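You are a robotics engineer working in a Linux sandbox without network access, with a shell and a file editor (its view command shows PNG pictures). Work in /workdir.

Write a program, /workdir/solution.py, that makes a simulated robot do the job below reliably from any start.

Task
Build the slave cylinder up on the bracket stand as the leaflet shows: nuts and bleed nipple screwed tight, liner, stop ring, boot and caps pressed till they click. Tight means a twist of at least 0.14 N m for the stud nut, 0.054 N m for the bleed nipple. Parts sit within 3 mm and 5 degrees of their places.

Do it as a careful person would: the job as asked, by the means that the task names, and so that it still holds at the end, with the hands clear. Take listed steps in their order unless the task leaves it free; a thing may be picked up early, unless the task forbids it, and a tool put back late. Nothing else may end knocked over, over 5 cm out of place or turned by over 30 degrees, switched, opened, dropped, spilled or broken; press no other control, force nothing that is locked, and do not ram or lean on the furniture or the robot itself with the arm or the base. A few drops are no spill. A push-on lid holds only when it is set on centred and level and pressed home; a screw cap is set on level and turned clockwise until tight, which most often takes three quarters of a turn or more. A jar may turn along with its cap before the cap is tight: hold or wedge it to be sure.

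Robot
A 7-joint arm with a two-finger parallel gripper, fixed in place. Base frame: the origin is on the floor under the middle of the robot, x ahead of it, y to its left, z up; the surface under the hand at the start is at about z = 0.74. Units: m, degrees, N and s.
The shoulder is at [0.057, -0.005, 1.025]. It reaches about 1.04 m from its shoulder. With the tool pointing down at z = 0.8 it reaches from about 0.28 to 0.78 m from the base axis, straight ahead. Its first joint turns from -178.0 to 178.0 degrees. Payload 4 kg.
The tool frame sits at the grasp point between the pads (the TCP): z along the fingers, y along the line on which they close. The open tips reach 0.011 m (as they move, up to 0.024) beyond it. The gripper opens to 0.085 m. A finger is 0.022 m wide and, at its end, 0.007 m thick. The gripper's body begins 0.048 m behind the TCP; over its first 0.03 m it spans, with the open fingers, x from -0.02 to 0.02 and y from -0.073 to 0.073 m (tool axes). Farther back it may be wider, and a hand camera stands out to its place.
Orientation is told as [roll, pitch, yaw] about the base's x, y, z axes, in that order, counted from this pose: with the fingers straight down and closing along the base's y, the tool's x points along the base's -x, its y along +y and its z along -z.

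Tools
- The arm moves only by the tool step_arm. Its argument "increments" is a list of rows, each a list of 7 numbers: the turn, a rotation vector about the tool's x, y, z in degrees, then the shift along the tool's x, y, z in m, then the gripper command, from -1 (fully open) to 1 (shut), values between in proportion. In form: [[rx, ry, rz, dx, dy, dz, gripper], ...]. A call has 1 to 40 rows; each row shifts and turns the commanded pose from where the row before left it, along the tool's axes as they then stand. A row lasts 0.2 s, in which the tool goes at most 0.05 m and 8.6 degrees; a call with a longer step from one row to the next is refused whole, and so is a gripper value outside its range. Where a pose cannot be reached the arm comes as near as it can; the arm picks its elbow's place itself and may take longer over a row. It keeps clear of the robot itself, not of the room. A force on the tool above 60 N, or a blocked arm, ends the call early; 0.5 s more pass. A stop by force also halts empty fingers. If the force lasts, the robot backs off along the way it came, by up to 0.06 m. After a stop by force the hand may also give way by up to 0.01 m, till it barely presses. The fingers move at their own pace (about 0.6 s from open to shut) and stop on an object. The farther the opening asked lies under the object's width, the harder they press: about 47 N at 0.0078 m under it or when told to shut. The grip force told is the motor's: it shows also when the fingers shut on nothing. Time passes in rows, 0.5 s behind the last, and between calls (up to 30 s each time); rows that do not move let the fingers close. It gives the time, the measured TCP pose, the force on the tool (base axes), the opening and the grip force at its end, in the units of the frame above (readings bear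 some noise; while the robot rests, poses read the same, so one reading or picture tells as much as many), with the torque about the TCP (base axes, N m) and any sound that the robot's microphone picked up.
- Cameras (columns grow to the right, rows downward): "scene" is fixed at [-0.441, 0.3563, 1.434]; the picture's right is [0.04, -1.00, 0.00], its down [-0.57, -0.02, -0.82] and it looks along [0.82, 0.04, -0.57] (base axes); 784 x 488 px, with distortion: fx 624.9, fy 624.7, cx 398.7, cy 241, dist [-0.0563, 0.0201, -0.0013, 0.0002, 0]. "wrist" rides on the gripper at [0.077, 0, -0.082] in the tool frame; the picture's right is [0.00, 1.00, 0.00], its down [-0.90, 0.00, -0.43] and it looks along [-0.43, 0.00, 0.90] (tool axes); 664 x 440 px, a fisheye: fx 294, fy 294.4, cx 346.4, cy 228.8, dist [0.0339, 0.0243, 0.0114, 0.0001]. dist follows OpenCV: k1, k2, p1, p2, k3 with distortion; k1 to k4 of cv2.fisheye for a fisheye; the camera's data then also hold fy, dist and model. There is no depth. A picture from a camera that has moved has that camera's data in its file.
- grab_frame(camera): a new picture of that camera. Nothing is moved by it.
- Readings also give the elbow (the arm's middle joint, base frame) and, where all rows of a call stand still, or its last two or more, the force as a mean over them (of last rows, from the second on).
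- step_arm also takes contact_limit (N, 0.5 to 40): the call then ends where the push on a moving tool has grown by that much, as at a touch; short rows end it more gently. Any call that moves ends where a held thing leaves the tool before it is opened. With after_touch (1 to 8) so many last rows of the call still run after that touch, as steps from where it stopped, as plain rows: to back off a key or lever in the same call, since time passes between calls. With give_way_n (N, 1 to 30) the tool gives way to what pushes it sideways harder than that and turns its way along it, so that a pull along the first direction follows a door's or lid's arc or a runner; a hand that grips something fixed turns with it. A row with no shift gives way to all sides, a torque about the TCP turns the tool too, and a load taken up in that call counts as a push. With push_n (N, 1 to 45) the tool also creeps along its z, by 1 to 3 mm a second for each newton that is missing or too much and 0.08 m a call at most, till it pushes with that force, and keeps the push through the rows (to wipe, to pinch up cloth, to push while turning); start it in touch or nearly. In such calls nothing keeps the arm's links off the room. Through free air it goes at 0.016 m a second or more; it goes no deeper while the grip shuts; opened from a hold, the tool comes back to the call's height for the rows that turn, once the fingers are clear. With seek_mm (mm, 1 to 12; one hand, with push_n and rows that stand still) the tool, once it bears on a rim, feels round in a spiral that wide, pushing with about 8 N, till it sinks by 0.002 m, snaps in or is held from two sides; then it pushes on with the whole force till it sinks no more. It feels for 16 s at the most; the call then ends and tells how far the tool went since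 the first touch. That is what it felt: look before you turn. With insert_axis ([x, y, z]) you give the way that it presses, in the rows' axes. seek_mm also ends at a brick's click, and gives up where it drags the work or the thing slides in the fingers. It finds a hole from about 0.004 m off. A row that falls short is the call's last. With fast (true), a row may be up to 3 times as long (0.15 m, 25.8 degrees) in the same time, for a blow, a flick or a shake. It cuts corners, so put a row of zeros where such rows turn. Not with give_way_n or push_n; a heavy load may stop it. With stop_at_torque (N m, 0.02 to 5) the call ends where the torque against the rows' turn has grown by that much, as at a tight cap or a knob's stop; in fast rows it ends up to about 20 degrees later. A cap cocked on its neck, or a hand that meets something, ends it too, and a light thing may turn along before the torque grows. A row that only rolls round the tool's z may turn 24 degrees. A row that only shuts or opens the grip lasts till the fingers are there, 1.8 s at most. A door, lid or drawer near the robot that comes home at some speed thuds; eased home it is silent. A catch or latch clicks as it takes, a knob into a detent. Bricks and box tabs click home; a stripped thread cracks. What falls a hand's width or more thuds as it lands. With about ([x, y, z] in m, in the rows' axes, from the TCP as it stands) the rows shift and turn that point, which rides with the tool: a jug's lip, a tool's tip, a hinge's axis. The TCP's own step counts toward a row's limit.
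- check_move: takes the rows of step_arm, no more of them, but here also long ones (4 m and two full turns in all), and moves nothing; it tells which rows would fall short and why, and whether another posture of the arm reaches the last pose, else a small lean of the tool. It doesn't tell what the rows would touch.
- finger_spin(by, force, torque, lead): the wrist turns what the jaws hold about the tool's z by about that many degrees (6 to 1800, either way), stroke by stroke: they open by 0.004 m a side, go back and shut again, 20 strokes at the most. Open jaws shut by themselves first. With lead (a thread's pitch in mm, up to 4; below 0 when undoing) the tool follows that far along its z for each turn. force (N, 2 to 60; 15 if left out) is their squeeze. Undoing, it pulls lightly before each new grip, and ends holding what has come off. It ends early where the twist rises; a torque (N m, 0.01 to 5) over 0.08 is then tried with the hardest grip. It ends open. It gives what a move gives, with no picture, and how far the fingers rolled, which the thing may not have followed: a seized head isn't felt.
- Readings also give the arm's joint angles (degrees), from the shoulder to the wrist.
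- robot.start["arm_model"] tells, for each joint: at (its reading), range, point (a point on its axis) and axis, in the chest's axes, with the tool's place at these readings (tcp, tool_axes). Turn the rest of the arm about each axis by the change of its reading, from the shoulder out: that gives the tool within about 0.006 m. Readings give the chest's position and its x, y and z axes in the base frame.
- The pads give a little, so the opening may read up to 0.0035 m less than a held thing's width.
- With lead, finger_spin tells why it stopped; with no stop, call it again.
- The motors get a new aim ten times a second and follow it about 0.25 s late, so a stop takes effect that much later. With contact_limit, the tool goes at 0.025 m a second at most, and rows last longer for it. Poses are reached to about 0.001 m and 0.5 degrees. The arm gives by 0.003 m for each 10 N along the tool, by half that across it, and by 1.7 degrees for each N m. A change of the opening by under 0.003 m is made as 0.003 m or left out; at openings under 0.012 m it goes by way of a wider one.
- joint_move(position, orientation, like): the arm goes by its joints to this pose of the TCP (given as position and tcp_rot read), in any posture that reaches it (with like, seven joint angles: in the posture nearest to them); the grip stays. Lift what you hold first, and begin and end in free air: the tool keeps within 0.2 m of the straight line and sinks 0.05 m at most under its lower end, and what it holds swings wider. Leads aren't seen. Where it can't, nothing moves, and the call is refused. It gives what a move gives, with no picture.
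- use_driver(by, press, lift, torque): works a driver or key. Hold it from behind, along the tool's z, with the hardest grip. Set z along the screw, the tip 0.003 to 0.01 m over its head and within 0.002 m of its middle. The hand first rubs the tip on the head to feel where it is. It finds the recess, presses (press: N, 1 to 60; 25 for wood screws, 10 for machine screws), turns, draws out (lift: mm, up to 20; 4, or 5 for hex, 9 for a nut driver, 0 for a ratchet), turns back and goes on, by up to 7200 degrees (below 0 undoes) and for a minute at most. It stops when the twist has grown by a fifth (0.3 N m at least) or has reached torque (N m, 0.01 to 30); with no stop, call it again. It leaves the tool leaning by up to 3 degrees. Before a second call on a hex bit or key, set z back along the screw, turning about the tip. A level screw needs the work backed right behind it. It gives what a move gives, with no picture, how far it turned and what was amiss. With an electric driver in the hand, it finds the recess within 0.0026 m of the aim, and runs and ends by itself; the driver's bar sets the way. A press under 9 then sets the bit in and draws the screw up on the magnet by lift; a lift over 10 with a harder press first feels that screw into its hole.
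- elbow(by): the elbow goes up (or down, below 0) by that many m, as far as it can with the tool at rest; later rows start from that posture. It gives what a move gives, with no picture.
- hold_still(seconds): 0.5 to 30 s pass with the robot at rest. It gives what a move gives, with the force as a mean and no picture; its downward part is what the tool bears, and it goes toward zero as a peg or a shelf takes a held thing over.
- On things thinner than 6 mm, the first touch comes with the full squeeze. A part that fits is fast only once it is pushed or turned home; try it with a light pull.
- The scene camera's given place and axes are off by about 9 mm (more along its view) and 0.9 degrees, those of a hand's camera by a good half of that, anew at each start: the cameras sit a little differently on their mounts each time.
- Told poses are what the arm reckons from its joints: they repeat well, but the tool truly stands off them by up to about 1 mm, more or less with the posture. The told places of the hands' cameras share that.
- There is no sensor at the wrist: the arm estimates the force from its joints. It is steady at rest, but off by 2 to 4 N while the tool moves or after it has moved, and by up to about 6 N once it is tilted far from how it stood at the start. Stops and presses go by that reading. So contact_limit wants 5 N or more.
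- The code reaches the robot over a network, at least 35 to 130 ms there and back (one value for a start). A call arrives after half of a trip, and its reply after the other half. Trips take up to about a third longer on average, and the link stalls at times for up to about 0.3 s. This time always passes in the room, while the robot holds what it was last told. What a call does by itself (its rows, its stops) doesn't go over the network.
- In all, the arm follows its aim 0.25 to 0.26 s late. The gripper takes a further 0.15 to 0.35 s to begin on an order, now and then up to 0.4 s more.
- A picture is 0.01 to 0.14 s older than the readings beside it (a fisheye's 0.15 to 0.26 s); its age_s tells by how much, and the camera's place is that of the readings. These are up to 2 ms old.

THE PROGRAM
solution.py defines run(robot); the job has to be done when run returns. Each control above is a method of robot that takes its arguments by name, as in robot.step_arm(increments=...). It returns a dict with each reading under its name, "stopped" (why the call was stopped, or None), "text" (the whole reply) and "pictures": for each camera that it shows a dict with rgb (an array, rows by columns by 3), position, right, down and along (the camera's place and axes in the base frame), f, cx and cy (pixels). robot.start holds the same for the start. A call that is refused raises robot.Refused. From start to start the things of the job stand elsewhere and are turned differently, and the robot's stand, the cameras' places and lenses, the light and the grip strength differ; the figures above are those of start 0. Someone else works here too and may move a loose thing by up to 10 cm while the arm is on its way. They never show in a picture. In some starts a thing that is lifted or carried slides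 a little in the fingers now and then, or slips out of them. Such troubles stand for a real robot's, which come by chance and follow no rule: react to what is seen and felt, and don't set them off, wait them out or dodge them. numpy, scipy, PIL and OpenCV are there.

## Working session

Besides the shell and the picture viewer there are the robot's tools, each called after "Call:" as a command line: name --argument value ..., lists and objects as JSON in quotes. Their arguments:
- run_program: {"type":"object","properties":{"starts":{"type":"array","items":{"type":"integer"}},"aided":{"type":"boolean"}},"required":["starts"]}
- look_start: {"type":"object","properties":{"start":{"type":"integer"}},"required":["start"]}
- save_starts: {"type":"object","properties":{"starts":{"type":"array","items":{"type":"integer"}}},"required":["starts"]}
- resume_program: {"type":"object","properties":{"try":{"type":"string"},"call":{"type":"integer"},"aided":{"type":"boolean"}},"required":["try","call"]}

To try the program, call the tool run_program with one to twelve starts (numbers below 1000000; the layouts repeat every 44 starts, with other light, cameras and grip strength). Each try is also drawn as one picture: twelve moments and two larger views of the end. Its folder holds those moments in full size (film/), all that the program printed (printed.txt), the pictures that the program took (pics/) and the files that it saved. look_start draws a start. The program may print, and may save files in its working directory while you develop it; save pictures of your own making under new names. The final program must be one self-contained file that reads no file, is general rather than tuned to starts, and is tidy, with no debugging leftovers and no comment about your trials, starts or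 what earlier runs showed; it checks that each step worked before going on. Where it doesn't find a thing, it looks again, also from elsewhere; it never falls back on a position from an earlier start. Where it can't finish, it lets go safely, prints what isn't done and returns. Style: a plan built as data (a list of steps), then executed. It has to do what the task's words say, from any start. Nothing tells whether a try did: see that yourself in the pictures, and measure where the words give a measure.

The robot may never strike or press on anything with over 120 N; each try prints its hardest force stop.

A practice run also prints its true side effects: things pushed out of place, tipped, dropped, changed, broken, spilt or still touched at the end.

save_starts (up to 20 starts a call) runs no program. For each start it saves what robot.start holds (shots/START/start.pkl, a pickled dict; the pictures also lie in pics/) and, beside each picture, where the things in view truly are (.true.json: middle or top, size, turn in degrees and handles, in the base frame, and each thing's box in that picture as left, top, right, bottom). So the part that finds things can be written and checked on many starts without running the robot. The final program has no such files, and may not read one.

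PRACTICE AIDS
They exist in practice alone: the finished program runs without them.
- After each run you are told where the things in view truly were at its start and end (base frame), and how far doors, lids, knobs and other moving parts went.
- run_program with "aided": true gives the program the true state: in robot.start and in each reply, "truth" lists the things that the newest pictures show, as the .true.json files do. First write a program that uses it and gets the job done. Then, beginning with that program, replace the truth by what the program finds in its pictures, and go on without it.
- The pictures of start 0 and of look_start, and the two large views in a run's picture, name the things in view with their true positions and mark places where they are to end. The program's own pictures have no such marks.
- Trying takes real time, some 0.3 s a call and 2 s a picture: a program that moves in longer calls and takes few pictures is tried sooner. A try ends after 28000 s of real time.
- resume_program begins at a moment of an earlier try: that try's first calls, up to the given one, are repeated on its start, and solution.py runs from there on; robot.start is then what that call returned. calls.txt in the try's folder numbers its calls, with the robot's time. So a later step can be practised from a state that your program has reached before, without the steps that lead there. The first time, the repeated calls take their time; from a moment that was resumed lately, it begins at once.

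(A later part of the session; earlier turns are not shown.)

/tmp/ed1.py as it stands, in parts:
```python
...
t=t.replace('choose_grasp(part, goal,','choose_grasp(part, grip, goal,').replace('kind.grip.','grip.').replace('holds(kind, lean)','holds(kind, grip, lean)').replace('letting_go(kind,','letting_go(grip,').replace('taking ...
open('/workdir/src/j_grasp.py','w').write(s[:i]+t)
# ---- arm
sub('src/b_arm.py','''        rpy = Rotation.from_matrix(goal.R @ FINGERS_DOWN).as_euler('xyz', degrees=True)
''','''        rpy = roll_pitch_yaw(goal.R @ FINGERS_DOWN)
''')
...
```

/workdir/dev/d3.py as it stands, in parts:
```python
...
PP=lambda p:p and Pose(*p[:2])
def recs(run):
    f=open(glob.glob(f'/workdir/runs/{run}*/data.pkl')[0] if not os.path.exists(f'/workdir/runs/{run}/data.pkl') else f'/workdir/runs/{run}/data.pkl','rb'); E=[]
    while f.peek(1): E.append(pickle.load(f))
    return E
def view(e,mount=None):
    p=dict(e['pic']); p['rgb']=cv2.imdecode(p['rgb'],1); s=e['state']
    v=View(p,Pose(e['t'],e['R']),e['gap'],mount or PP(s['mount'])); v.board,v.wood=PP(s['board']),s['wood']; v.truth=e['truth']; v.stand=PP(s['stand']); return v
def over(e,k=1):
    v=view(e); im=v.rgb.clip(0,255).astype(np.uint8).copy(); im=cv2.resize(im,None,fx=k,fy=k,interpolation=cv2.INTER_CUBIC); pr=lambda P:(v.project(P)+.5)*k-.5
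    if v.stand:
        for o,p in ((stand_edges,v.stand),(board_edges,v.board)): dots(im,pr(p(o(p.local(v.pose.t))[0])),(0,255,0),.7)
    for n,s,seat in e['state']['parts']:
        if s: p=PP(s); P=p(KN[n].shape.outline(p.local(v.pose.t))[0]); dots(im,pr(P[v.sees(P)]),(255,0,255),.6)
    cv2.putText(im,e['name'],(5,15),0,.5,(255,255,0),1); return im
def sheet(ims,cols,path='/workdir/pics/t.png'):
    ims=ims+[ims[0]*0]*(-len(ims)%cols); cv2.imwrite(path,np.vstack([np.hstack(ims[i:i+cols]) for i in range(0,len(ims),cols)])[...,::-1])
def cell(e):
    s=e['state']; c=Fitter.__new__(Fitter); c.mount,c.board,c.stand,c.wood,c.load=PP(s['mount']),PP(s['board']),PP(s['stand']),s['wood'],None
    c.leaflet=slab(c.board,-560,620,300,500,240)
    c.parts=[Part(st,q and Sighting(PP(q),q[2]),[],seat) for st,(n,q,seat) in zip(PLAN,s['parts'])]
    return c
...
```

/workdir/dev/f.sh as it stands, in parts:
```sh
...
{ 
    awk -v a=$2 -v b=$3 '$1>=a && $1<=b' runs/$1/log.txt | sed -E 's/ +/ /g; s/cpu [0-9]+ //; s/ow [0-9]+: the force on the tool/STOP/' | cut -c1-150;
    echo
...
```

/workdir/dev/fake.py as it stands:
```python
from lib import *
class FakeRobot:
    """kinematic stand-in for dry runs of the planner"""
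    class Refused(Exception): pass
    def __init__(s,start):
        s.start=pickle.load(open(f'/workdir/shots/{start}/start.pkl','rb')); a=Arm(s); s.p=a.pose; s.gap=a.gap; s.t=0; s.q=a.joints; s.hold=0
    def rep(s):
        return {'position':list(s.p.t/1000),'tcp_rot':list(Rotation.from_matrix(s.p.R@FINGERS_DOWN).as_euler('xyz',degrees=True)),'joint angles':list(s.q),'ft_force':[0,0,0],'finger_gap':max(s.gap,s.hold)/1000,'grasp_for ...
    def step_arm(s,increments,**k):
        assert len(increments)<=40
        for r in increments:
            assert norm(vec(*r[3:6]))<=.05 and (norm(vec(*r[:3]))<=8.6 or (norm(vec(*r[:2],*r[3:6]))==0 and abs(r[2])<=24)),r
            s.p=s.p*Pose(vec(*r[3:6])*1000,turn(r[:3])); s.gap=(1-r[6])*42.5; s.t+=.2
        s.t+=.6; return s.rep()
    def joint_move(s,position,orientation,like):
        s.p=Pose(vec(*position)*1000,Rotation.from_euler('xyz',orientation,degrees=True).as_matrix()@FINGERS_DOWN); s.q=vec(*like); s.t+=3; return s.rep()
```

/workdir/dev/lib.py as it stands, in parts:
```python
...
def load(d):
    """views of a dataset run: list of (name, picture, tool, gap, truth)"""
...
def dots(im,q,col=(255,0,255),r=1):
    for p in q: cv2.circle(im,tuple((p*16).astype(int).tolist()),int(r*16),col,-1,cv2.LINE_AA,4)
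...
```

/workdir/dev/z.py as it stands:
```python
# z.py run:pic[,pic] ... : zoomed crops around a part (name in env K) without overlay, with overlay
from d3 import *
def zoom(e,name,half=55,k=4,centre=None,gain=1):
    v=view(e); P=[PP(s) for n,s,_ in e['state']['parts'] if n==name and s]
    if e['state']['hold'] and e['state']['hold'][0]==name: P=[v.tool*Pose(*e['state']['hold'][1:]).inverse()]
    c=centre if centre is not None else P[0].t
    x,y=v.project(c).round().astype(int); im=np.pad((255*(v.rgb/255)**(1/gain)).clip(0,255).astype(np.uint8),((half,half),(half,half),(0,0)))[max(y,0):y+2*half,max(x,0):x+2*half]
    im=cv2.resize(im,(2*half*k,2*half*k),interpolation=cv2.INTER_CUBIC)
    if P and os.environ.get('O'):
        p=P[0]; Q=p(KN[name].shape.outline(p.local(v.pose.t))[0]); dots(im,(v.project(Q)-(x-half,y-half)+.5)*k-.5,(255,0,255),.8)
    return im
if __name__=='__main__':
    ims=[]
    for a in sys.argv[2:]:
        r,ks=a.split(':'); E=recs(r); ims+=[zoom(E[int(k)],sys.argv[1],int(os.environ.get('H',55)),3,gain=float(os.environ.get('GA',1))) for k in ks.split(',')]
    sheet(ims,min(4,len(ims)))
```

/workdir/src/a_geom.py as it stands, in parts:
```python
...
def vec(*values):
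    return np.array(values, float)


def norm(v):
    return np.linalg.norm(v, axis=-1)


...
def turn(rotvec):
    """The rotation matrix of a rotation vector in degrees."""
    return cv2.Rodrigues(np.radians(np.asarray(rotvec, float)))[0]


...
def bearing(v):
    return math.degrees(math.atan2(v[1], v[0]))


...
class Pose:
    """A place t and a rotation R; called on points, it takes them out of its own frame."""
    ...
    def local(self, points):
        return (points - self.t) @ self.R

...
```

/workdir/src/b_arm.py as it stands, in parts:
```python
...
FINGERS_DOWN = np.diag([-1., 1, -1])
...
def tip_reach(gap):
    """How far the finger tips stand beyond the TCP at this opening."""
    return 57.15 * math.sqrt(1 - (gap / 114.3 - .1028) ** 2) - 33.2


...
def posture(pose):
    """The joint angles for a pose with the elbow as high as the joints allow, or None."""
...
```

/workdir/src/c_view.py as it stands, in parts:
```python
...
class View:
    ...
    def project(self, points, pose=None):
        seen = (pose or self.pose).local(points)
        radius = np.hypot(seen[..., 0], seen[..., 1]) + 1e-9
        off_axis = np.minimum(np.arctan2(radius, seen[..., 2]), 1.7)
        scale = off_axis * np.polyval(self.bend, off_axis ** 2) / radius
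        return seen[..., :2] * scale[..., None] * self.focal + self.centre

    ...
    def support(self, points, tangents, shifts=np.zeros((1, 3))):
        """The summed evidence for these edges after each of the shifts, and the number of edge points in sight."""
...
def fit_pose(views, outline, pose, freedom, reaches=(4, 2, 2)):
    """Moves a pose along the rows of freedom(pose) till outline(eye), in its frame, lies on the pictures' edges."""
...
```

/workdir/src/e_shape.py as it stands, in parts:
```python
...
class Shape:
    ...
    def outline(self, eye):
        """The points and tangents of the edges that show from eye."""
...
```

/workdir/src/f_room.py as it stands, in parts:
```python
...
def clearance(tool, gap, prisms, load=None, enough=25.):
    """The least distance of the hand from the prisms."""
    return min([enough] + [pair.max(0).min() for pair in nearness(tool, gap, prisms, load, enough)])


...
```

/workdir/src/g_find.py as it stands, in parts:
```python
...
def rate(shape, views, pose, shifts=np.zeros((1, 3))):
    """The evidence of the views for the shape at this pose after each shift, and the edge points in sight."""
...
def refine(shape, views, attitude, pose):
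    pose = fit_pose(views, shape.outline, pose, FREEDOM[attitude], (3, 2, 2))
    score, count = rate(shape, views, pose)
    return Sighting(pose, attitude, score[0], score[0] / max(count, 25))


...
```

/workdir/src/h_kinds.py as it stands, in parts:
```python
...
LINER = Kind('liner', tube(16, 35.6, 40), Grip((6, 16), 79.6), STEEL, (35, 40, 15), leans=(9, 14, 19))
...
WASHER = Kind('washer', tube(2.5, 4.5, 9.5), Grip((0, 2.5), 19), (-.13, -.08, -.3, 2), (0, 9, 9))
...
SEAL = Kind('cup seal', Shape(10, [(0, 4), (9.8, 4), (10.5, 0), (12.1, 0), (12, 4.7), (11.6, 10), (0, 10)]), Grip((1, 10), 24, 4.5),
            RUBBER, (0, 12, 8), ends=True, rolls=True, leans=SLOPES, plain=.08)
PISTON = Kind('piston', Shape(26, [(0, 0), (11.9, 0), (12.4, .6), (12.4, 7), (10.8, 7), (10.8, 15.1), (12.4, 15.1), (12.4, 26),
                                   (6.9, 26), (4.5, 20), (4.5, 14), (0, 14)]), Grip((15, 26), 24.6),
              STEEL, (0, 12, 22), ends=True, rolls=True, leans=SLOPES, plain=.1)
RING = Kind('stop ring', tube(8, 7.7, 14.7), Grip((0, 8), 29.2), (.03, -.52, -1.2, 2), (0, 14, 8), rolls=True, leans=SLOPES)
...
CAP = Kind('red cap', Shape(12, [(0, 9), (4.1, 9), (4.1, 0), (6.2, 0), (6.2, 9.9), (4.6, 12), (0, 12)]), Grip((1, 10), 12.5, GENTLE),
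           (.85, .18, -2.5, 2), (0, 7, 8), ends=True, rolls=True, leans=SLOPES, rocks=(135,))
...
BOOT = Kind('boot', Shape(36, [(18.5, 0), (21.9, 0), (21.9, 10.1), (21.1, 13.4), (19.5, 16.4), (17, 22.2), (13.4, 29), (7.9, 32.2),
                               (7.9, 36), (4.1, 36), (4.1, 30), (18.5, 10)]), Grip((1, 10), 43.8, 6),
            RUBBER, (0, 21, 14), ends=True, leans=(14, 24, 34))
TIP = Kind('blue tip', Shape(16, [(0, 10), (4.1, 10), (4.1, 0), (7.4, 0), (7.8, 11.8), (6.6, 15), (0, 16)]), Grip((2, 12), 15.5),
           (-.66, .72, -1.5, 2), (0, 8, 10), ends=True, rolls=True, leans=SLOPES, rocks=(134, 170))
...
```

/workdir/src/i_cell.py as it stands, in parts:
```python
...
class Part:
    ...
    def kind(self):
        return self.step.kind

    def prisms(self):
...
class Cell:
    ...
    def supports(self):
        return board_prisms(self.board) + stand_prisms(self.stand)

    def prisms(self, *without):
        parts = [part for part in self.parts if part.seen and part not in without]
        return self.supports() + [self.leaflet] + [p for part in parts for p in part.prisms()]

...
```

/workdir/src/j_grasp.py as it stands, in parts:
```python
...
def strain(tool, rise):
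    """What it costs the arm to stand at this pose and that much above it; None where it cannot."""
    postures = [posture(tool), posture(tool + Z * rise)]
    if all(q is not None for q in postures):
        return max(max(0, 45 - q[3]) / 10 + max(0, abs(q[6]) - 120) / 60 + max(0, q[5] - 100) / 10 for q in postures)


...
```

View /workdir/pics/t.png

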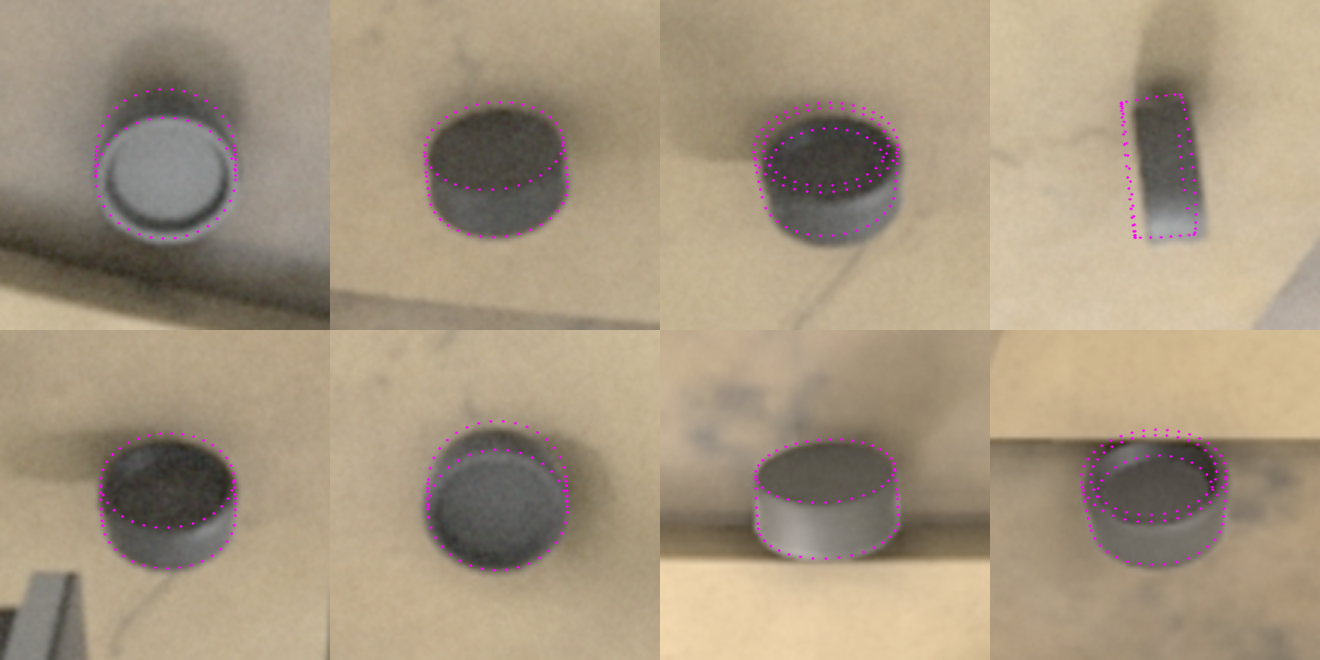

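```bash
cd /workdir/dev && cat > t_e.py <<'E'
from d3 import *
ims=[]
for run,ks in (('044_start13',(43,44,45)),('044_start22',(38,39))):
    E=recs(run); V=[view(E[k]) for k in ks]; c=cell(E[ks[0]]); p=[q for q in c.parts if q.kind is SEAL][0]
    T=[t for t in E[ks[0]]['truth'] if t['name']=='cup seal'][0]
    pose=Pose(vec(*T['centre'])*1000,p.seen.pose.R)
    for flip in (0,180):
        s=refine(SEAL.shape,V,'lying',pose*Pose(R=turn(Y*flip))); print(run,flip,round(s.score),[round(rate(SEAL.shape,[v],s.pose)[0][0]) for v in V],s.pose.t-pose.t)
        if run.endswith('13'):
          for v in V:
            x,y=v.project(s.pose.t).round().astype(int); h=36;k=5
            im=cv2.resize((255*(v.rgb/255)**.5).clip(0,255).astype(np.uint8)[y-h:y+h,x-h:x+h],None,fx=k,fy=k,interpolation=cv2.INTER_CUBIC)
            P,Tn=SEAL.shape.outline(s.pose.local(v.pose.t)); P=s.pose(P); Tn=Tn@s.pose.R.T
            for a,b in zip(P,Tn):
                e=v.support(a[None],b[None])[0][0]; dots(im,(v.project(a[None])-(x-h,y-h)+.5)*k-.5,(0,255,0) if e>0 else (255,0,0),1.2)
            ims.append(im)
sheet(ims,3)
E
python t_e.py
```

```text
044_start13 0 45 [19, 7, 18] [-0.84 -0.32  0.  ]
044_start13 180 81 [0, 12, 69] [-1.09  0.09  0.  ]
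044_start22 0 107 [62, 45] [ 0.46 -0.39  0.  ]
044_start22 180 78 [43, 35] [ 0.35 -0.05  0.  ]
```

View /workdir/pics/t.png

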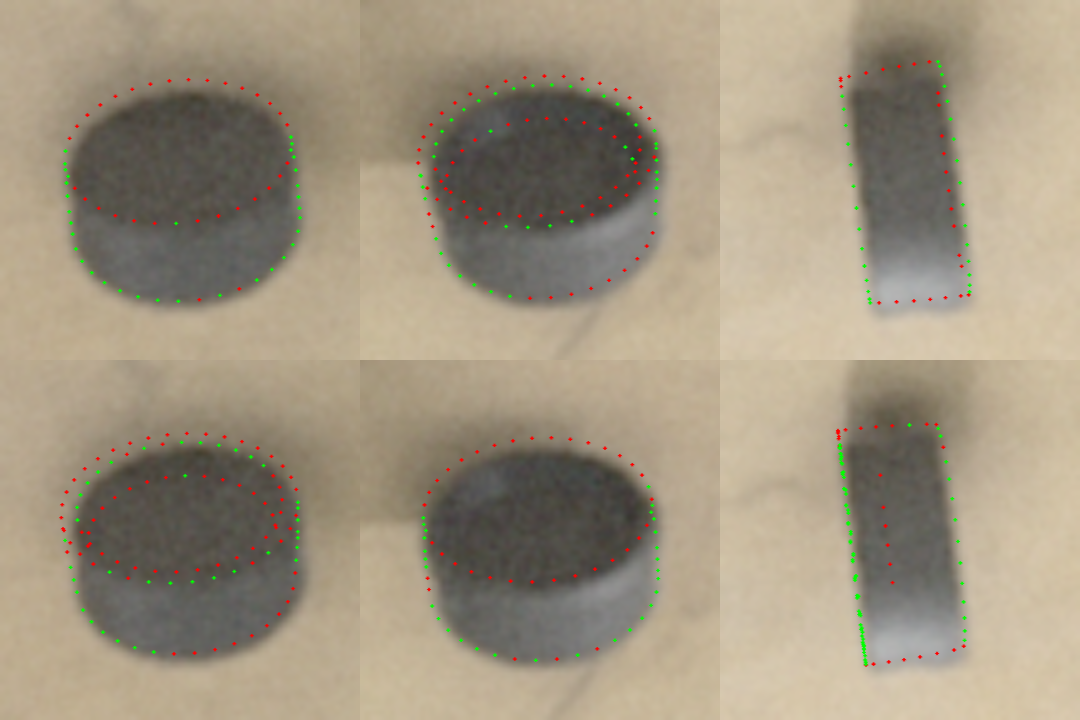

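```bash
cd /workdir/dev && cat ../src/d_board.py | sed -n 1,99p; cat > t_m.py <<'E'
from d3 import *
# residual image shift of near inspect views against truth for round standing parts
TR={'thick washer':WASHER,'cylinder piston':PISTON,'brass stop ring':RING,'steel liner':LINER,'rubber boot':BOOT,'blue rod tip':TIP,'cup seal':SEAL}
for s in (0,2,7,8,9,12,13,15,17,22,26,38):
    E=recs(f'044_start{s}'); out=[]
    for e in E:
        if not e['name'].startswith(('inspect','take ')): continue
        for t in e['truth']:
            k=TR.get(t['name'])
            if k and k.name==e['name'].split(' ',1)[1] and t['tilt']==0:
                v=view(e); P=Pose(vec(*t['centre'])*1000)
                if norm(P.t-v.pose.t)>190: continue
                f=fit_pose([v],k.shape.outline,P,lambda p:np.c_[v.pose.R.T[:2],np.zeros((2,3))],(4,3,2,2))
                out.append((f.t-P.t)@v.pose.R[:,:2])
    out=np.array(out); print(s,len(out),'mean',out.mean(0).round(2),'sd',out.std(0).round(2),'mount',PP(E[-1]['state']['mount']).t.round(1))
E
python t_m.py
```

```text
# ---------------------------------------------------------------- board and stand

BOARD_LEVEL, BOARD_THICKNESS = 752., 12.
BOARD = (-369.8, 429., -225., 94.3)
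STAND_BASE, STAND_BASE_TOP, BRACKET_TOP = (-99.1, 158.8, -70.8, 63.9), 10.8, 68.2
BIG_BORE, SMALL_BORE = vec(-25.4, -3.4, BRACKET_TOP), vec(85.6, -3.4, BRACKET_TOP)
STUDS, STUD_TOP = (42., -38.), 90.


def board_edges(eye):
    return joined(slab_edges(*BOARD, 0, 0, eye, 70))


def base_edges(eye):
    return joined(slab_edges(*STAND_BASE, STAND_BASE_TOP, 0, eye, 36))


def stand_edges(eye):
    return joined([base_edges(eye), circle(BIG_BORE, 40.55, 48), circle(BIG_BORE, 50.4, 48),
                   circle(SMALL_BORE, 19.4, 48)])


def grid(box, pixel):
    x, y = np.meshgrid(np.arange(box[0], box[1], pixel), np.arange(box[2], box[3], pixel))
    return np.dstack([x, y, 0. * x])


def plan_view(view, image, places):
    """An image of the view, read at a grid of places; 0 where they are hidden."""
    pixels = view.project(places)
    shown = view.shows(pixels)
    return (view.sample(pixels, image).T * shown.T).T, shown


def locate_stand(view):
    """The rough pose of the stand from its blue base, and the share of that base which shows blue."""
    red, green, blue = cv2.GaussianBlur(view.rgb, (0, 0), 1).transpose(2, 0, 1) + 4
    is_blue = ((blue > 1.28 * red) & (blue > 1.08 * green)).astype(np.float32)
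    x0, x1, y0, y1 = STAND_BASE
    size, best = (round((x1 - x0) / 3), round((y1 - y0) / 3)), (-1, None)
    for yaw in range(0, 180, 3):
        frame = Pose((*view.pose.t[:2], BOARD_LEVEL + STAND_BASE_TOP), turn(Z * yaw))
        seen, _ = plan_view(view, is_blue, frame(grid((-600, 600, -600, 600), 3)))
        inside, around = (cv2.boxFilter(seen, -1, (size[0] + k, size[1] + k), normalize=False) for k in (0, 12))
        score = inside / (size[0] * size[1]) - (around - inside) / (12 * (size[0] + size[1] + 12))
        row, column = np.unravel_index(score.argmax(), score.shape)
        if score.max() > best[0]:
            best = score.max(), Pose(frame((3 * column - 600, 3 * row - 600, -STAND_BASE_TOP)), frame.R)
    share, middle = best
    if middle.y[:2] @ middle.t[:2] < 0:
        middle = middle * Pose(R=turn(Z * 180))
    return middle * Pose((-(x0 + x1) / 2, -(y0 + y1) / 2, 0)), share


def wood_colour(views, board):
    readings = [plan_view(view, view.tones + view.wood, board(grid(BOARD, 8))) for view in views]
    return np.median(np.vstack([tones[shown] for tones, shown in readings]), 0)


def sought(view, outline, pose, reach):
    """The pose shifted to where the view speaks most for the outline, and fitted there."""
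    points, tangents = outline(pose.local(view.pose.t))
    points, tangents = pose(points), tangents @ pose.R.T
    shift = max(grid((-reach, reach + 1, -reach, reach + 1), 2.5).reshape(-1, 3),
                key=lambda shift: view.support(points + shift, tangents)[0][0])
    return fit_pose([view], outline, pose + shift, moves(0, 1, 2, 5), (6, 4, 3))


def calibrate(views, mount, board, stand):
    """Fits the camera's mount together with the poses of board and stand to the edges in all views.

    It begins with the stand alone, sought in each view by itself. With board None, the board is taken to lie under it.
    """
    def varied(step):
        flat = vec(0, 0, step[12], 0, 0, 0)
        return (mount * Pose(step[:3], turn(step[3:6] / 4)),
                (board or stand).nudged(flat + vec(*step[6:8], 0, 0, 0, step[8] / 4)),
                stand.nudged(flat + vec(*step[9:11], 0, 0, 0, step[11] / 4)))

    for reach in (0, 0, 9, 6, 4, 3, 2, 2):
        matches = []
        for (number, view), (body, outline) in itertools.product(enumerate(views), ((2, stand_edges), (1, board_edges))[:1 + bool(reach)]):
            pose = varied(np.zeros(13))[body] if reach else sought(view, outline, stand, 35)
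            points, tangents = outline(pose.local(view.pose.t))
            found, pixels, normals = view.edges(pose(points), tangents @ pose.R.T, reach or 2)
            matches.append((number, body, points[found], pixels, normals))

        def residuals(step):
            poses = varied(step)
            eyes = [view.told * poses[0] + slip for view, slip in zip(views, step[13:].reshape(-1, 3))]
            return np.concatenate([((views[k].project(poses[body](p), eyes[k]) - px) * n).sum(1)
                                   for k, body, p, px, n in matches])

        spread = np.r_[np.full(3, 5.), np.full(3, 2.), np.full(6, 10.), 1, np.full(3 * len(views), .15)]
        mount, fitted, stand = varied(solve(residuals, len(spread), reach / 6 or 2, spread))
        board = fitted if reach else board
        for view in views:
            view.remount(mount)
    return mount, board, stand
0 13 mean [0.54 0.32] sd [0.32 0.46] mount [3.1 4.  0.5]
2 15 mean [0.08 0.42] sd [0.47 0.6 ] mount [ 2.7 -1.9 -4.4]
7 15 mean [0.47 0.74] sd [0.46 0.47] mount [2.  5.  2.6]
8 17 mean [0.4  0.64] sd [0.41 0.38] mount [ 2.9  0.8 -5.5]
9 22 mean [0.31 0.43] sd [0.35 0.33] mount [ 3.9 -1.7 -2. ]
12 16 mean [0.72 0.79] sd [0.37 0.43] mount [1.2 2.5 6.3]
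13 10 mean [0.36 0.84] sd [0.62 0.33] mount [-1.   4.6 -3. ]
15 20 mean [0.31 0.55] sd [0.69 0.44] mount [ -3.    0.2 -12.2]
17 12 mean [0.84 0.17] sd [0.15 0.25] mount [-2.2  1.9 -5.4]
22 10 mean [0.28 0.26] sd [0.37 0.28] mount [ 5.3  7.6 -2. ]
26 21 mean [0.43 0.47] sd [0.23 0.28] mount [-0.5  1.2 -0.9]
38 2 mean [0.93 0.67] sd [0.11 0.02] mount [4.5 1.7 3.9]
```

```bash
cd /workdir/dev && O=1 H=45 python - <<'E'
import os
from z import *
ims=[]
for r,name,ks in (('044_start8','bleed nipple',(51,52,53)),('044_start7','red cap',(92,93,94)),('044_start15','blue tip',(99,102,103))):
    E=recs(r); ims+=[zoom(E[k],name,50,3) for k in ks]
    e=E[ks[-1]]; c=cell(e); p=[q for q in c.parts if q.kind.name==name][0]
    print(r,c.board.local(p.seen.pose.t),p.seen.pose.z@c.board.R,[(q.kind.name,c.board.local(q.seen.pose.t).round()) for q in c.parts if q.seen and not q.fitted and q is not p and norm(q.seen.pose.t-p.seen.pose.t)<90])
E=recs('044_start22'); c=cell(E[44]); ims+=[zoom(E[k],'cup seal',50,3,centre=c.stand((85.6,-3.4,95)),gain=2) for k in (41,44)]
sheet(ims,4)
E
grep -h "grasp_for cup seal" ../runs/044_*/log.txt | cut -c13-90
```

```text
044_start8 [ 438.4  -103.39   -5.21] [-0.29  0.96 -0.  ] [('red cap', array([ 387., -106.,    6.])), ('boot', array([ 411., -178.,   18.]))]
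044_start7 [398.97 100.8   -5.84] [0.01 1.   0.  ] [('rod', array([354.,  44.,  37.]))]
044_start15 [464.25  71.83  -1.99] [-0.68 -0.13 -0.72] []
grasp_for cup seal None cpu 4 pic 41
grasp_for cup seal None cpu 4 pic 41
grasp_for cup seal skew0 cost 3.0 tilt 24->20 open 36 drop 0.2 cpu 1 pic 41
grasp_for cup seal skew0 cost 8.3 tilt 30->60 open 36 drop 40.9 cpu 5 pic 44
grasp_for cup seal skew0 cost 2.2 tilt 0->0 open 36 drop 40.5 cpu 1 pic 36
grasp_for cup seal None cpu 0 pic 41
grasp_for cup seal None cpu 0 pic 41
grasp_for cup seal skew0 cost 8.2 tilt 20->70 open 36 drop 1.9 cpu 6 pic 41
grasp_for cup seal None cpu 8 pic 45
grasp_for cup seal skew0 cost 8.1 tilt 22->70 open 36 drop 0.6 cpu 5 pic 45
grasp_for cup seal None cpu 0 pic 47
grasp_for cup seal None cpu 0 pic 47
grasp_for cup seal skew0 cost 8.2 tilt 20->70 open 36 drop 1.9 cpu 6 pic 47
grasp_for cup seal skew0 cost 2.2 tilt 0->0 open 36 drop 40.5 cpu 2 pic 41
grasp_for cup seal skew0 cost 2.2 tilt 0->0 open 36 drop 40.5 cpu 1 pic 47
grasp_for cup seal skew0 cost 2.2 tilt 0->0 open 36 drop 40.5 cpu 1 pic 36
grasp_for cup seal skew0 cost 11.5 tilt 10->90 open 36 drop 41.0 cpu 1 pic 39
grasp_for cup seal skew0 cost 2.2 tilt 0->0 open 36 drop 40.5 cpu 1 pic 37
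grasp_for cup seal skew0 cost 2.7 tilt 0->0 open 36 drop 40.5 cpu 2 pic 36
grasp_for cup seal skew0 cost 2.2 tilt 0->0 open 36 drop 40.5 cpu 1 pic 36
grasp_for cup seal skew0 cost 2.2 tilt 0->0 open 36 drop 40.5 cpu 1 pic 36
grasp_for cup seal skew0 cost 2.2 tilt 0->0 open 36 drop 40.5 cpu 1 pic 38
grasp_for cup seal skew0 cost 2.2 tilt 0->0 open 36 drop 40.5 cpu 1 pic 40
```

View /workdir/pics/t.png

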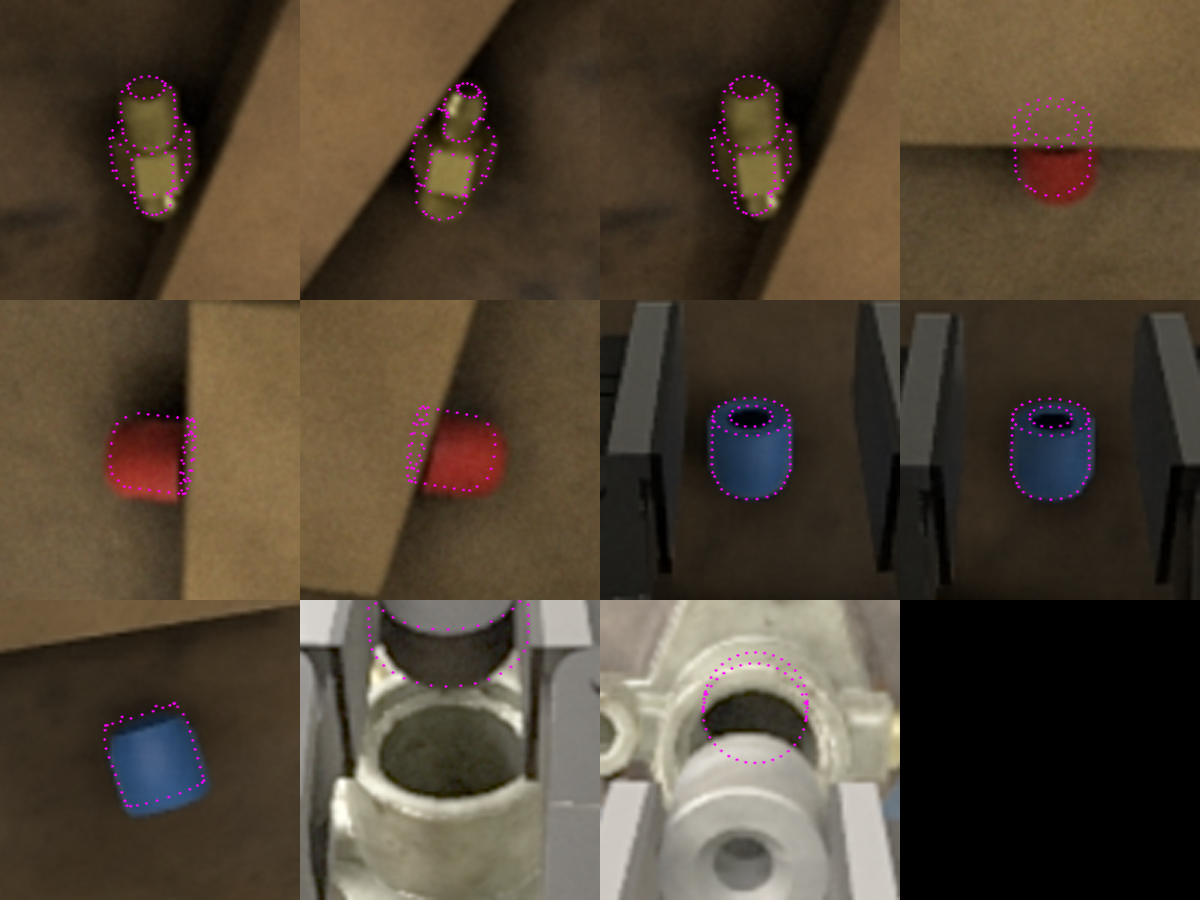

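```bash
cd /workdir/dev && cat > t_g.py <<'E'
from t_plan import *
def real(run,k):
    E=recs(run); e=E[k]; c=cell(e); d=pickle.load(open(sorted(glob.glob(f'/workdir/runs/{run}/state*.pkl'))[0],'rb')); c.leaflet=d['leaflet']; c.held=None; return c,E
if __name__=='__main__':
    c,E=real('044_start7',95); p=[q for q in c.parts if q.kind is CAP][0]; c2,_=real('044_start7',94); p.seen=[q for q in c2.parts if q.kind is CAP][0].seen
    print('leaflet',c.board.local(vec(*c.leaflet[:3])),c.leaflet[3:],c.board.R.T@vec(*c.leaflet[3:5],0),p.seen.pose.t,norm(p.seen.pose.t[:2]))
    for side in (0,180):
      for t in (0,20,40):
        R=c.board.R@turn(X*t)@turn(Z*(90+side))@FINGERS_DOWN; tool=Pose(p.seen.pose.t+c.board.y*8-R[:,2]*(tip_reach(12.5)-4),R)
        print(side,t,strain(tool,28),clearance(tool,20,c.supports()),clearance(tool,20,[c.leaflet]),clearance(tool,20,c.prisms(p)[len(c.supports())+1:]))
E
python t_g.py; grep -h "tb\|take_bearings cup" ../runs/044_*/log.txt | sed 's/.*seat/seat/' | cut -c1-70
```

```text
leaflet [  5.05 252.08 240.  ] (np.float64(0.7984726929395132), np.float64(-0.6020310279611191), 0, np.float64(222.0198064070991), 100, 1.5) [0.99 0.14 0.  ] [814.08 177.28 746.1 ] 833.1583692814955
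0 0 None 2.3084716796875 25.0 10.696706771850586
0 20 0.7248855080875285 -1.221435546875 25.0 -3.8071775436401367
0 40 0.0 -7.21337890625 25.0 -5.829554557800293
180 0 None 2.3084716796875 25.0 16.81035614013672
180 20 0.4364453540694647 -1.221435546875 25.0 -3.8071775436401367
180 40 0.0 -3.8609619140625 25.0 -5.829554557800293
seat [0.6 0.3 0. ] INHAND [-0.7 -0.1 -1.4] tilt 0/0 cpu 0 pic 46
seat [-0.3 -0.2  0. ] INHAND [1.1 0.2 0.2] tilt 0/0 cpu 0 pic 38
seat [ 0.1 -0.3  0. ] INHAND [ 1.1 -0.2 -0.3] tilt 0/0 cpu 0 pic 43
seat [-0.2 -0.4  0. ] INHAND [-0.4 -0.1 -0.3] tilt 0/0 cpu 0 pic 49
seat [ 0.1 -0.2  0. ] INHAND [ 0.9 -0.3  0.3] tilt 0/0 cpu 0 pic 38
seat [-0.  -0.2  0. ] INHAND [ 1.2 -0.4 -2.1] tilt 0/0 cpu 0 pic 41
seat [ 0.2 -0.4  0. ] INHAND [ 0.6  0.1 -0. ] tilt 0/0 cpu 0 pic 39
seat [ 0.1 -0.2  0. ] INHAND [ 0.6 -0.3 -0.4] tilt 0/0 cpu 0 pic 38
seat [-0.4 -0.3  0. ] INHAND [ 0.9 -0.5 -0.6] tilt 0/0 cpu 0 pic 38
seat [ 0.1 -0.1  0. ] INHAND [ 0.9 -0.2 -0.5] tilt 0/0 cpu 0 pic 42
```

```bash
cd /workdir && sed -n '786,791p;803,808p' runs/044_start15/calls.txt | cut -c1-260; ls runs/044_start15 | head; cd dev; python - <<'E'
from t_g import *
c,E=real('044_start15',99); p=[q for q in c.parts if q.kind is TIP][0]
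for k in (99,102):
    e=E[k]; tool=Pose(e['t'],e['R']); print(c.stand.local(tool.t),(c.stand.R.T@tool.R).round(2).T,e['q'],posture(tool))
    im=over(e); 
sheet([over(E[99]),over(E[102])],2)
E
```

```text
786 1843.5 s step_arm
787 1843.5 s grab_frame
788 1844.4 s step_arm
789 1848.6 s step_arm
790 1850.0 s step_arm
791 1851.2 s step_arm
803 1887.9 s step_arm
804 1888.0 s grab_frame
805 1888.8 s step_arm
806 1893.1 s step_arm
807 1894.6 s step_arm
808 1895.8 s step_arm
calls.txt
data.pkl
film
film.png
log.txt
pics
printed.txt
solution.py
state0021.pkl
state0041.pkl
[448.4   66.71  48.17] [[ 0.56  0.09  0.83]
 [ 0.06 -1.    0.07]
 [ 0.83  0.02 -0.56]] [  24.3   73.8    4.7   48.6   64.3   52.1 -102.1] [  22.73   73.92   -0.     48.43   68.95   54.16 -103.25]
[446.8   63.77  49.27] [[ 0.56  0.09  0.83]
 [ 0.21 -0.98 -0.04]
 [ 0.81  0.19 -0.56]] [  22.2   67.2    4.7   65.6   81.2   37.4 -119.9] [  20.13   67.24    0.     65.4    84.82   40.12 -120.42]
```

View /workdir/pics/t.png

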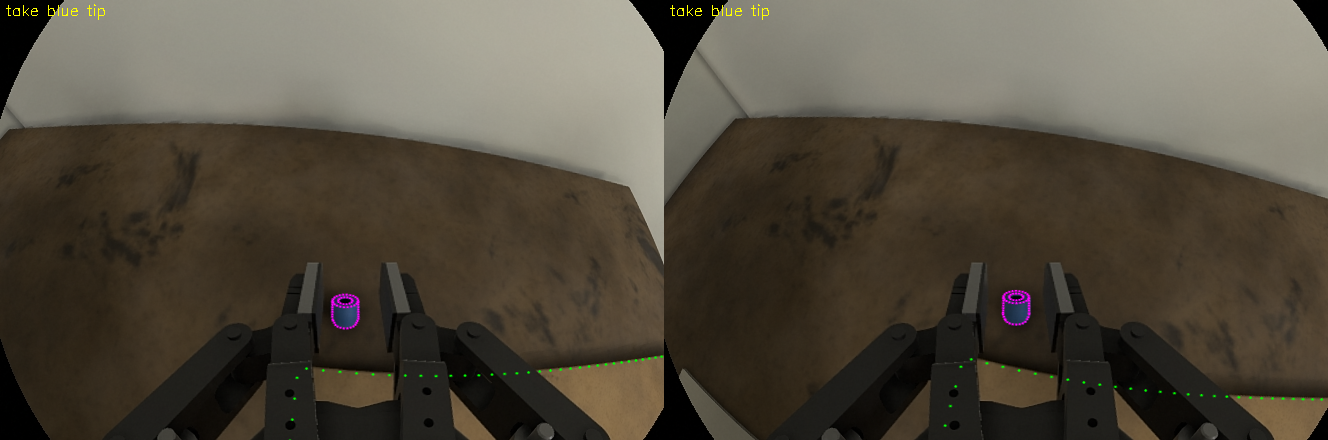

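```bash
cd /workdir/dev; python - <<'E'
from t_g import *
c,E=real('044_start15',99); p=[q for q in c.parts if q.kind is TIP][0]
print('leaflet',c.board.local(vec(*c.leaflet[:3])),c.board.R.T@vec(*c.leaflet[3:5],0),c.leaflet[6:8]); print(c.board.local(c.stand.t),bearing(c.stand.x)-bearing(c.board.x))
for k,z in ((99,4.5),(102,5.7)):
    e=E[k]; tool=Pose(e['t'],e['R']); tip=c.stand.local(tool((0,0,tip_reach(27.5)))); tool=tool+Z*(z-tip[2])
    print('tip',c.board.local(tool((0,0,22))),'wrist',c.board.local(tool((0,0,-309.5))))
    for pr,n in ((c.supports(),'sup'),([c.leaflet],'leaf'),([q for o in c.parts if o.fitted for q in o.prisms()],'parts')): print(n,clearance(tool,27.5,pr,enough=100))
print([ (t['name'],c.board.local(vec(*t['centre'])*1000).round()) for t in E[97]['truth']+E[106]['truth']+E[105]['truth'] if 'centre' in t][:12])
E
python - <<'E'
import cv2,glob
f=sorted(glob.glob('/workdir/runs/044_start15/film/*'));print(f)
E
```

```text
leaflet [118.74 251.66 240.  ] [ 1.   -0.09  0.  ] (np.float64(221.40613153570825), 100)
[ 4.86 -1.99 -0.17] 0.7976359902834602
tip [470.51  71.55   5.12] wrist [195.86  62.69 190.54]
sup 5.82366943359375
leaf 20.89211654663086
parts 27.03817367553711
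tip [468.38  72.49   6.32] wrist [202.43   4.63 192.22]
sup 7.65228271484375
leaf 32.66883850097656
parts 27.83380889892578
[('flange gasket', array([94., -5., 69.])), ('cylinder barrel', array([93., -1., 58.])), ('thick washer', array([134.,  -4.,  78.])), ('thick washer', array([53., -4., 78.])), ('return spring', array([92., -4., 40.])), ('cup seal', array([91., -5., 62.])), ('cylinder piston', array([91., -5., 80.])), ('clutch rod', array([ 91.,  -5., 116.])), ('steel liner', array([-19.,  -5.,  60.])), ('stud nut', array([134.,  -4.,  82.])), ('stud nut', array([54., -4., 82.])), ('bleed nipple', array([ 91., -37.,  93.]))]
['/workdir/runs/044_start15/film/00_0s.png', '/workdir/runs/044_start15/film/01_82s.png', '/workdir/runs/044_start15/film/02_132s.png', '/workdir/runs/044_start15/film/03_259s.png', '/workdir/runs/044_start15/film/04_515s.png', '/workdir/runs/044_start15/film/05_731s.png', '/workdir/runs/044_start15/film/06_1011s.png', '/workdir/runs/044_start15/film/07_1248s.png', '/workdir/runs/044_start15/film/08_1713s.png', '/workdir/runs/044_start15/film/09_2358s.png', '/workdir/runs/044_start15/film/10_2630s.png', '/workdir/runs/044_start15/film/11_2946s.png']
```

```bash
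cd /workdir; dev/G 044_start7 "inspect bleed" 22 0 160;  for s in 9 12 17 26; do echo; grep -A6 "take_bearings bleed" runs/044_start$s/log.txt | head -4| sed -E 's/ +/ /g; s/.*seat \[/seat [/' | cut -c1-130; done
```

```text
341 inspect bleed nipple True lying [264.2 -170.9 6.9] tilt 90 q 0.08 lead 29 err [-0.1 1.2 -0.7] 90 p49
341 grasp_for bleed nipple skew0 cost 7.1 tilt 40->50 open 25 drop 5.5 p49
347 lower short 0.0 tip [263.1 -163.4 9.7] tilt 40 gap 25.1 sq 0 F [-1.9 1. 1.9] p50
351 ! refused joint_move it found no way there; nothing moved
354 tb bleed nipple True m 0.48 seat [0.2 -0. 0.] INHAND [1.4 -0.4 0.6] tilt 2/0 p51
356 lower short 0.0 tip [87.2 -37.2 94.1] tilt 50 gap 14.1 sq 38 F [-1.2 -0.2 4.2] p51
357 ! step_arm None thud
358 set_in bleed nipple tip [87.4 -38.1 116.4] tilt 50 gap 19.8 sq 0 F [-1.8 0.7 0.5] p51
362 lower short 0.0 tip [85.5 -36.3 93.5] tilt 0 gap 19.8 sq 0 F [-1.6 0.6 2.6] p51
363 TROUBLE screw bleed nipple the bleed nipple is not on its thread | tip [85.4 -35.9 92.4] tilt 0 gap 9.5 sq 0 F [-0.9 0.5 1.] p51 ['[84.1 -37.2 124.4] 2 178.
369 lower short 0.0 tip [85.9 -36.2 104.5] tilt 0 gap 35.7 sq 0 F [0.1 -0.8 4.3] p51
375 lower short 0.0 tip [85.8 -36.8 90.8] tilt 0 gap 35.3 sq 0 F [-0.2 -1.3 3.4] p51
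377 straighten bleed nipple False p51
379 tb bleed nipple True m 0.52 seat [0.4 -0.2 0.] p52
379 hos bleed nipple dz 0 q -0.21 true [-128.2 -37.2 -85.9] 90 p52
382 tb bleed nipple True m 0.44 seat [0.2 -0.3 0.] p53
382 hos bleed nipple dz -2 q -0.20 true [-128.7 -39.4 -86.1] 90 p53
385 tb bleed nipple True m 0.49 seat [0.3 -0.3 0.] p54
385 hos bleed nipple dz 2 q -0.25 true [-127.7 -38.5 -86.3] 90 p54
390 inspect bleed nipple False standing [86.7 -36. 98.] tilt 0 q 0.00 lead 0 err [-128.7 -38.4 -91.7] 90 p56
399 find bleed nipple None lying [24. -153.9 7.] tilt 90 q 0.25 lead 10 err [-0.8 0.1 -0.7] 90 p59
406 inspect bleed nipple True lying [22.9 -154.6 7.] tilt 90 q 0.15 lead 22 err [0.5 -0.2 -0.7] 90 p61
406 grasp_for bleed nipple skew0 cost 7.0 tilt 40->50 open 25 drop 5.5 p61

seat [ 0.1 -0.1 0. ] INHAND [ 1.5 -0.3 1.3] tilt 1/0 cpu 0 pic 54
 359 927 lower short 3.6 tip [ 83.4 -34.4 102.8] tilt 80 gap 12.0 sq 36 F [ 2. -1.2 3. ] ow 4: the force on the tool cpu 0 pic 54
 360 927 ! step_arm stopped in row 5: it sank and bears again, or is held from two sides; the commanded pose is now the measured o
 360 934 work_in short -1.2 tip [ 84.7 -36. 98.5] tilt 81 gap 12.0 sq 36 F [ 3.3 -0.1 4.4] ow 5: it sank and bears agai cpu 0 pic 

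seat [ 0. -0.3 0. ] INHAND [ 0.6 -0.1 0.7] tilt 1/0 cpu 0 pic 53
 351 974 lower short 0.0 tip [ 82.6 -33. 99.2] tilt 90 gap 14.1 sq 42 F [-6.4 1.2 1.5] cpu 0 pic 53
 351 974 work_in short 0.0 tip [ 82.6 -33. 99.2] tilt 90 gap 14.1 sq 42 F [-6.4 1.2 1.5] cpu 0 pic 53
 353 976 set_in bleed nipple tip [ 82.6 -33. 120.4] tilt 90 gap 19.2 sq 0 F [-3. 1.1 2.7] cpu 0 pic 53

seat [-0. -0.3 0. ] INHAND [ 0.8 -0.4 1.4] tilt 1/0 cpu 0 pic 69
 435 1137 lower short 0.0 tip [ 83.9 -34.5 100.1] tilt 80 gap 12.4 sq 48 F [-2.5 -1.5 2.5] cpu 0 pic 69
 435 1137 work_in short 0.0 tip [ 83.9 -34.5 100.1] tilt 80 gap 12.4 sq 48 F [-2.5 -1.5 2.5] cpu 0 pic 69
 437 1139 set_in bleed nipple tip [ 84.2 -34.1 121.5] tilt 80 gap 18.9 sq 0 F [ 2.1 -2.6 1.5] cpu 0 pic 69

seat [-0.8 -0.5 0. ] INHAND [ 1.1 0.1 -0.9] tilt 1/0 cpu 0 pic 52
 349 931 lower short 0.0 tip [ 86.5 -37.7 95.5] tilt 50 gap 14.0 sq 44 F [-1.5 -0.5 -1.7] cpu 0 pic 52
 349 931 work_in short 0.0 tip [ 86.5 -37.7 95.5] tilt 50 gap 14.0 sq 44 F [-1.5 -0.5 -1.7] cpu 0 pic 52
 351 933 set_in bleed nipple tip [ 86.5 -38.1 115.9] tilt 50 gap 19.2 sq 0 F [-1.9 -0.6 -4.1] cpu 0 pic 52
```

```bash
cd /workdir; for s in 0 2 7 8 9 12 13 15 17 22 26 38; do echo "-- $s"; grep -A9 -m1 "take_bearings liner" runs/044_start$s/log.txt | grep -E "take_bear|lower|work_in|push" | head -5 | sed -E 's/ +/ /g; s/.*seat \[/seat [/; s/cpu.*//; s/ow [0-9]+: the force on the tool/STOP/' | cut -c1-110; done
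```

```text
-- 0
seat [0. 0. 0.] INHAND [ 0.7 -0.5 -0.5] tilt 0/0 
 58 128 lower short 0.0 tip [-25.9 -3.4 68.8] tilt 0 gap 79.6 sq 46 F [ 0.2 0.5 -0.8] 
 58 128 work_in short 0.0 tip [-25.9 -3.4 68.8] tilt 0 gap 79.6 sq 46 F [ 0.2 0.5 -0.8] 
 63 139 lower short 19.4 tip [-25.2 -3.4 68.2] tilt 0 gap 65.2 sq 1 F [-0.3 -0.7 2.1] STOP 
 73 150 push True short 14.9 F [0.1 0.3 0.1] 
-- 2
seat [-0. 0. 0.] INHAND [ 0. 0.3 -0.9] tilt 0/0 
 59 119 lower short 0.0 tip [-24.8 -3.2 70.7] tilt 10 gap 79.7 sq 42 F [-0.2 -0.4 0. ] 
 59 119 work_in short 0.0 tip [-24.8 -3.2 70.7] tilt 10 gap 79.7 sq 42 F [-0.2 -0.4 0. ] 
 65 132 lower short 20.5 tip [-25. -3.2 69.3] tilt 0 gap 65.5 sq 0 F [ 0.3 -0.9 0.1] STOP 
 75 143 push True short 20.1 F [-0.4 -1.6 -0.8] 
-- 7
seat [ 0. -0. 0.] INHAND [1.2 0.2 0. ] tilt 0/0 
 59 131 lower short 0.0 tip [-27.8 -2.7 70.3] tilt 0 gap 79.4 sq 46 F [-2.3 2.5 5. ] 
 59 131 work_in short 0.0 tip [-27.8 -2.7 70.3] tilt 0 gap 79.4 sq 46 F [-2.3 2.5 5. ] 
 64 142 lower short 20.8 tip [-25.5 -3.1 69.6] tilt 0 gap 65.4 sq 0 F [-2.2 0.4 2.1] STOP 
 76 157 push True short 16.4 F [ 0.3 -2. 1.3] 
-- 8
seat [0. 0. 0.] INHAND [ 0.7 -0.4 -0.3] tilt 0/0 
 62 135 lower short 0.0 tip [-25.5 -3. 68.5] tilt 0 gap 79.0 sq 49 F [-1.3 0.3 1.2] 
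 62 135 work_in short 0.0 tip [-25.5 -3. 68.5] tilt 0 gap 79.0 sq 49 F [-1.3 0.3 1.2] 
 67 146 lower short 20.8 tip [-25.5 -3. 69.6] tilt 0 gap 65.4 sq 0 F [-1.6 -1.8 3. ] STOP 
 73 152 push True short 19.8 F [-2.7 -0.9 -0.7] 
-- 9
seat [ 0. -0. 0.] INHAND [ 0.5 -0.5 0.2] tilt 0/0 
 61 120 lower short 0.0 tip [-25. -3.2 70.3] tilt 10 gap 78.7 sq 57 F [-0.9 -1.3 0.6] 
 61 120 work_in short 0.0 tip [-25. -3.2 70.3] tilt 10 gap 78.7 sq 57 F [-0.9 -1.3 0.6] 
 66 130 lower short 20.7 tip [-25.3 -3.6 69.5] tilt 0 gap 65.3 sq 1 F [-0.8 0. 1. ] STOP 
 77 143 push True short 17.0 F [-1.3 0.4 -0.7] 
-- 12
seat [ 0. -0. 0.] INHAND [-0.1 -0.3 0.5] tilt 0/0 
 61 130 lower short 0.0 tip [-25.4 -2.9 68.6] tilt 0 gap 78.7 sq 58 F [-0.1 0.3 -1.3] 
 61 130 work_in short 0.0 tip [-25.4 -2.9 68.6] tilt 0 gap 78.7 sq 58 F [-0.1 0.3 -1.3] 
 66 141 lower short 19.8 tip [-25.4 -3.3 68.6] tilt 0 gap 65.3 sq 0 F [-1.2 -1.6 1.3] STOP 
 75 151 push True short 15.1 F [-0.4 -0.2 0.3] 
-- 13
seat [ 0. -0. 0.] INHAND [ 1.6 -0.2 0. ] tilt 0/0 
 75 162 lower short 0.0 tip [-26. -3.2 69.4] tilt 0 gap 79.2 sq 46 F [ 1.6 1.6 -1.3] 
 75 162 work_in short 0.0 tip [-26. -3.2 69.4] tilt 0 gap 79.2 sq 46 F [ 1.6 1.6 -1.3] 
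 80 173 lower short 19.9 tip [-25.2 -3.2 68.6] tilt 0 gap 65.2 sq 0 F [-0.4 0. 0.6] STOP 
 85 179 push True short 19.1 F [ 1.5 -0.1 0.6] 
-- 15
seat [ 0. -0. 0.] INHAND [ 1.2 -0.2 -0.2] tilt 0/0 
 58 107 lower short 0.0 tip [-26.7 -3. 71.7] tilt 0 gap 79.3 sq 37 F [-2.6 2. 4.5] 
 58 107 work_in short 0.0 tip [-26.7 -3. 71.7] tilt 0 gap 79.3 sq 37 F [-2.6 2. 4.5] 
 63 116 lower short 28.6 tip [-24.1 -3.1 77.3] tilt 0 gap 65.3 sq 1 F [-0.7 -0.3 2.1] STOP 
 100 157 push False short 12.6 F [-1.1 -0.6 1. ] 
-- 17
seat [-0. -0. 0.] INHAND [ 0.8 -0.4 -0.8] tilt 0/0 
 64 142 lower short 4.7 tip [-25.8 -2.3 73.5] tilt 0 gap 79.6 sq 53 F [2.3 1.8 2.6] STOP 
 65 147 work_in short -1.5 tip [-27.8 -2.5 67.4] tilt 0 gap 79.6 sq 54 F [1.6 2.2 2.9] ow 5: it sank and bears
 70 158 lower short 19.8 tip [-25.2 -2.7 68.5] tilt 0 gap 65.3 sq 0 F [0.5 1.4 3.4] STOP 
 81 170 push True short 18.7 F [2.4 1.2 1.4] 
-- 22
seat [-0. 0. 0.] INHAND [0.5 0.3 0.4] tilt 0/0 
 59 133 lower short 4.3 tip [-26.6 -3.1 72.8] tilt 0 gap 79.0 sq 49 F [-1.5 2.8 -1.4] STOP 
 60 140 work_in short 1.2 tip [-27.6 -3.4 69.9] tilt 0 gap 79.0 sq 49 F [-0.9 2.4 1.1] ow 5: it sank and bears
 65 149 lower short 30.4 tip [-24.7 -3.5 79.3] tilt 0 gap 65.7 sq 1 F [-0.7 -0.6 2. ] STOP 
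 86 172 push False short 27.4 F [1. 0.2 1. ] 
-- 26
seat [-0. -0. 0.] INHAND [ 1.3 0.3 -0.3] tilt 0/0 
 61 126 lower short 0.0 tip [-26.9 -3.6 69.3] tilt 0 gap 79.4 sq 48 F [-1.6 5.3 -1. ] 
 61 126 work_in short 0.0 tip [-26.9 -3.6 69.3] tilt 0 gap 79.4 sq 48 F [-1.6 5.3 -1. ] 
 66 137 lower short 19.4 tip [-23.5 -3. 68. ] tilt 0 gap 65.1 sq 0 F [-1.1 -0.9 -1.2] STOP 
 75 146 push True short 18.2 F [-0.4 1.1 -3.8] 
-- 38
seat [-0. -0. 0.] 
seat [ 0. -0. 0.] 
seat [ 0. -0. 0.] 
```

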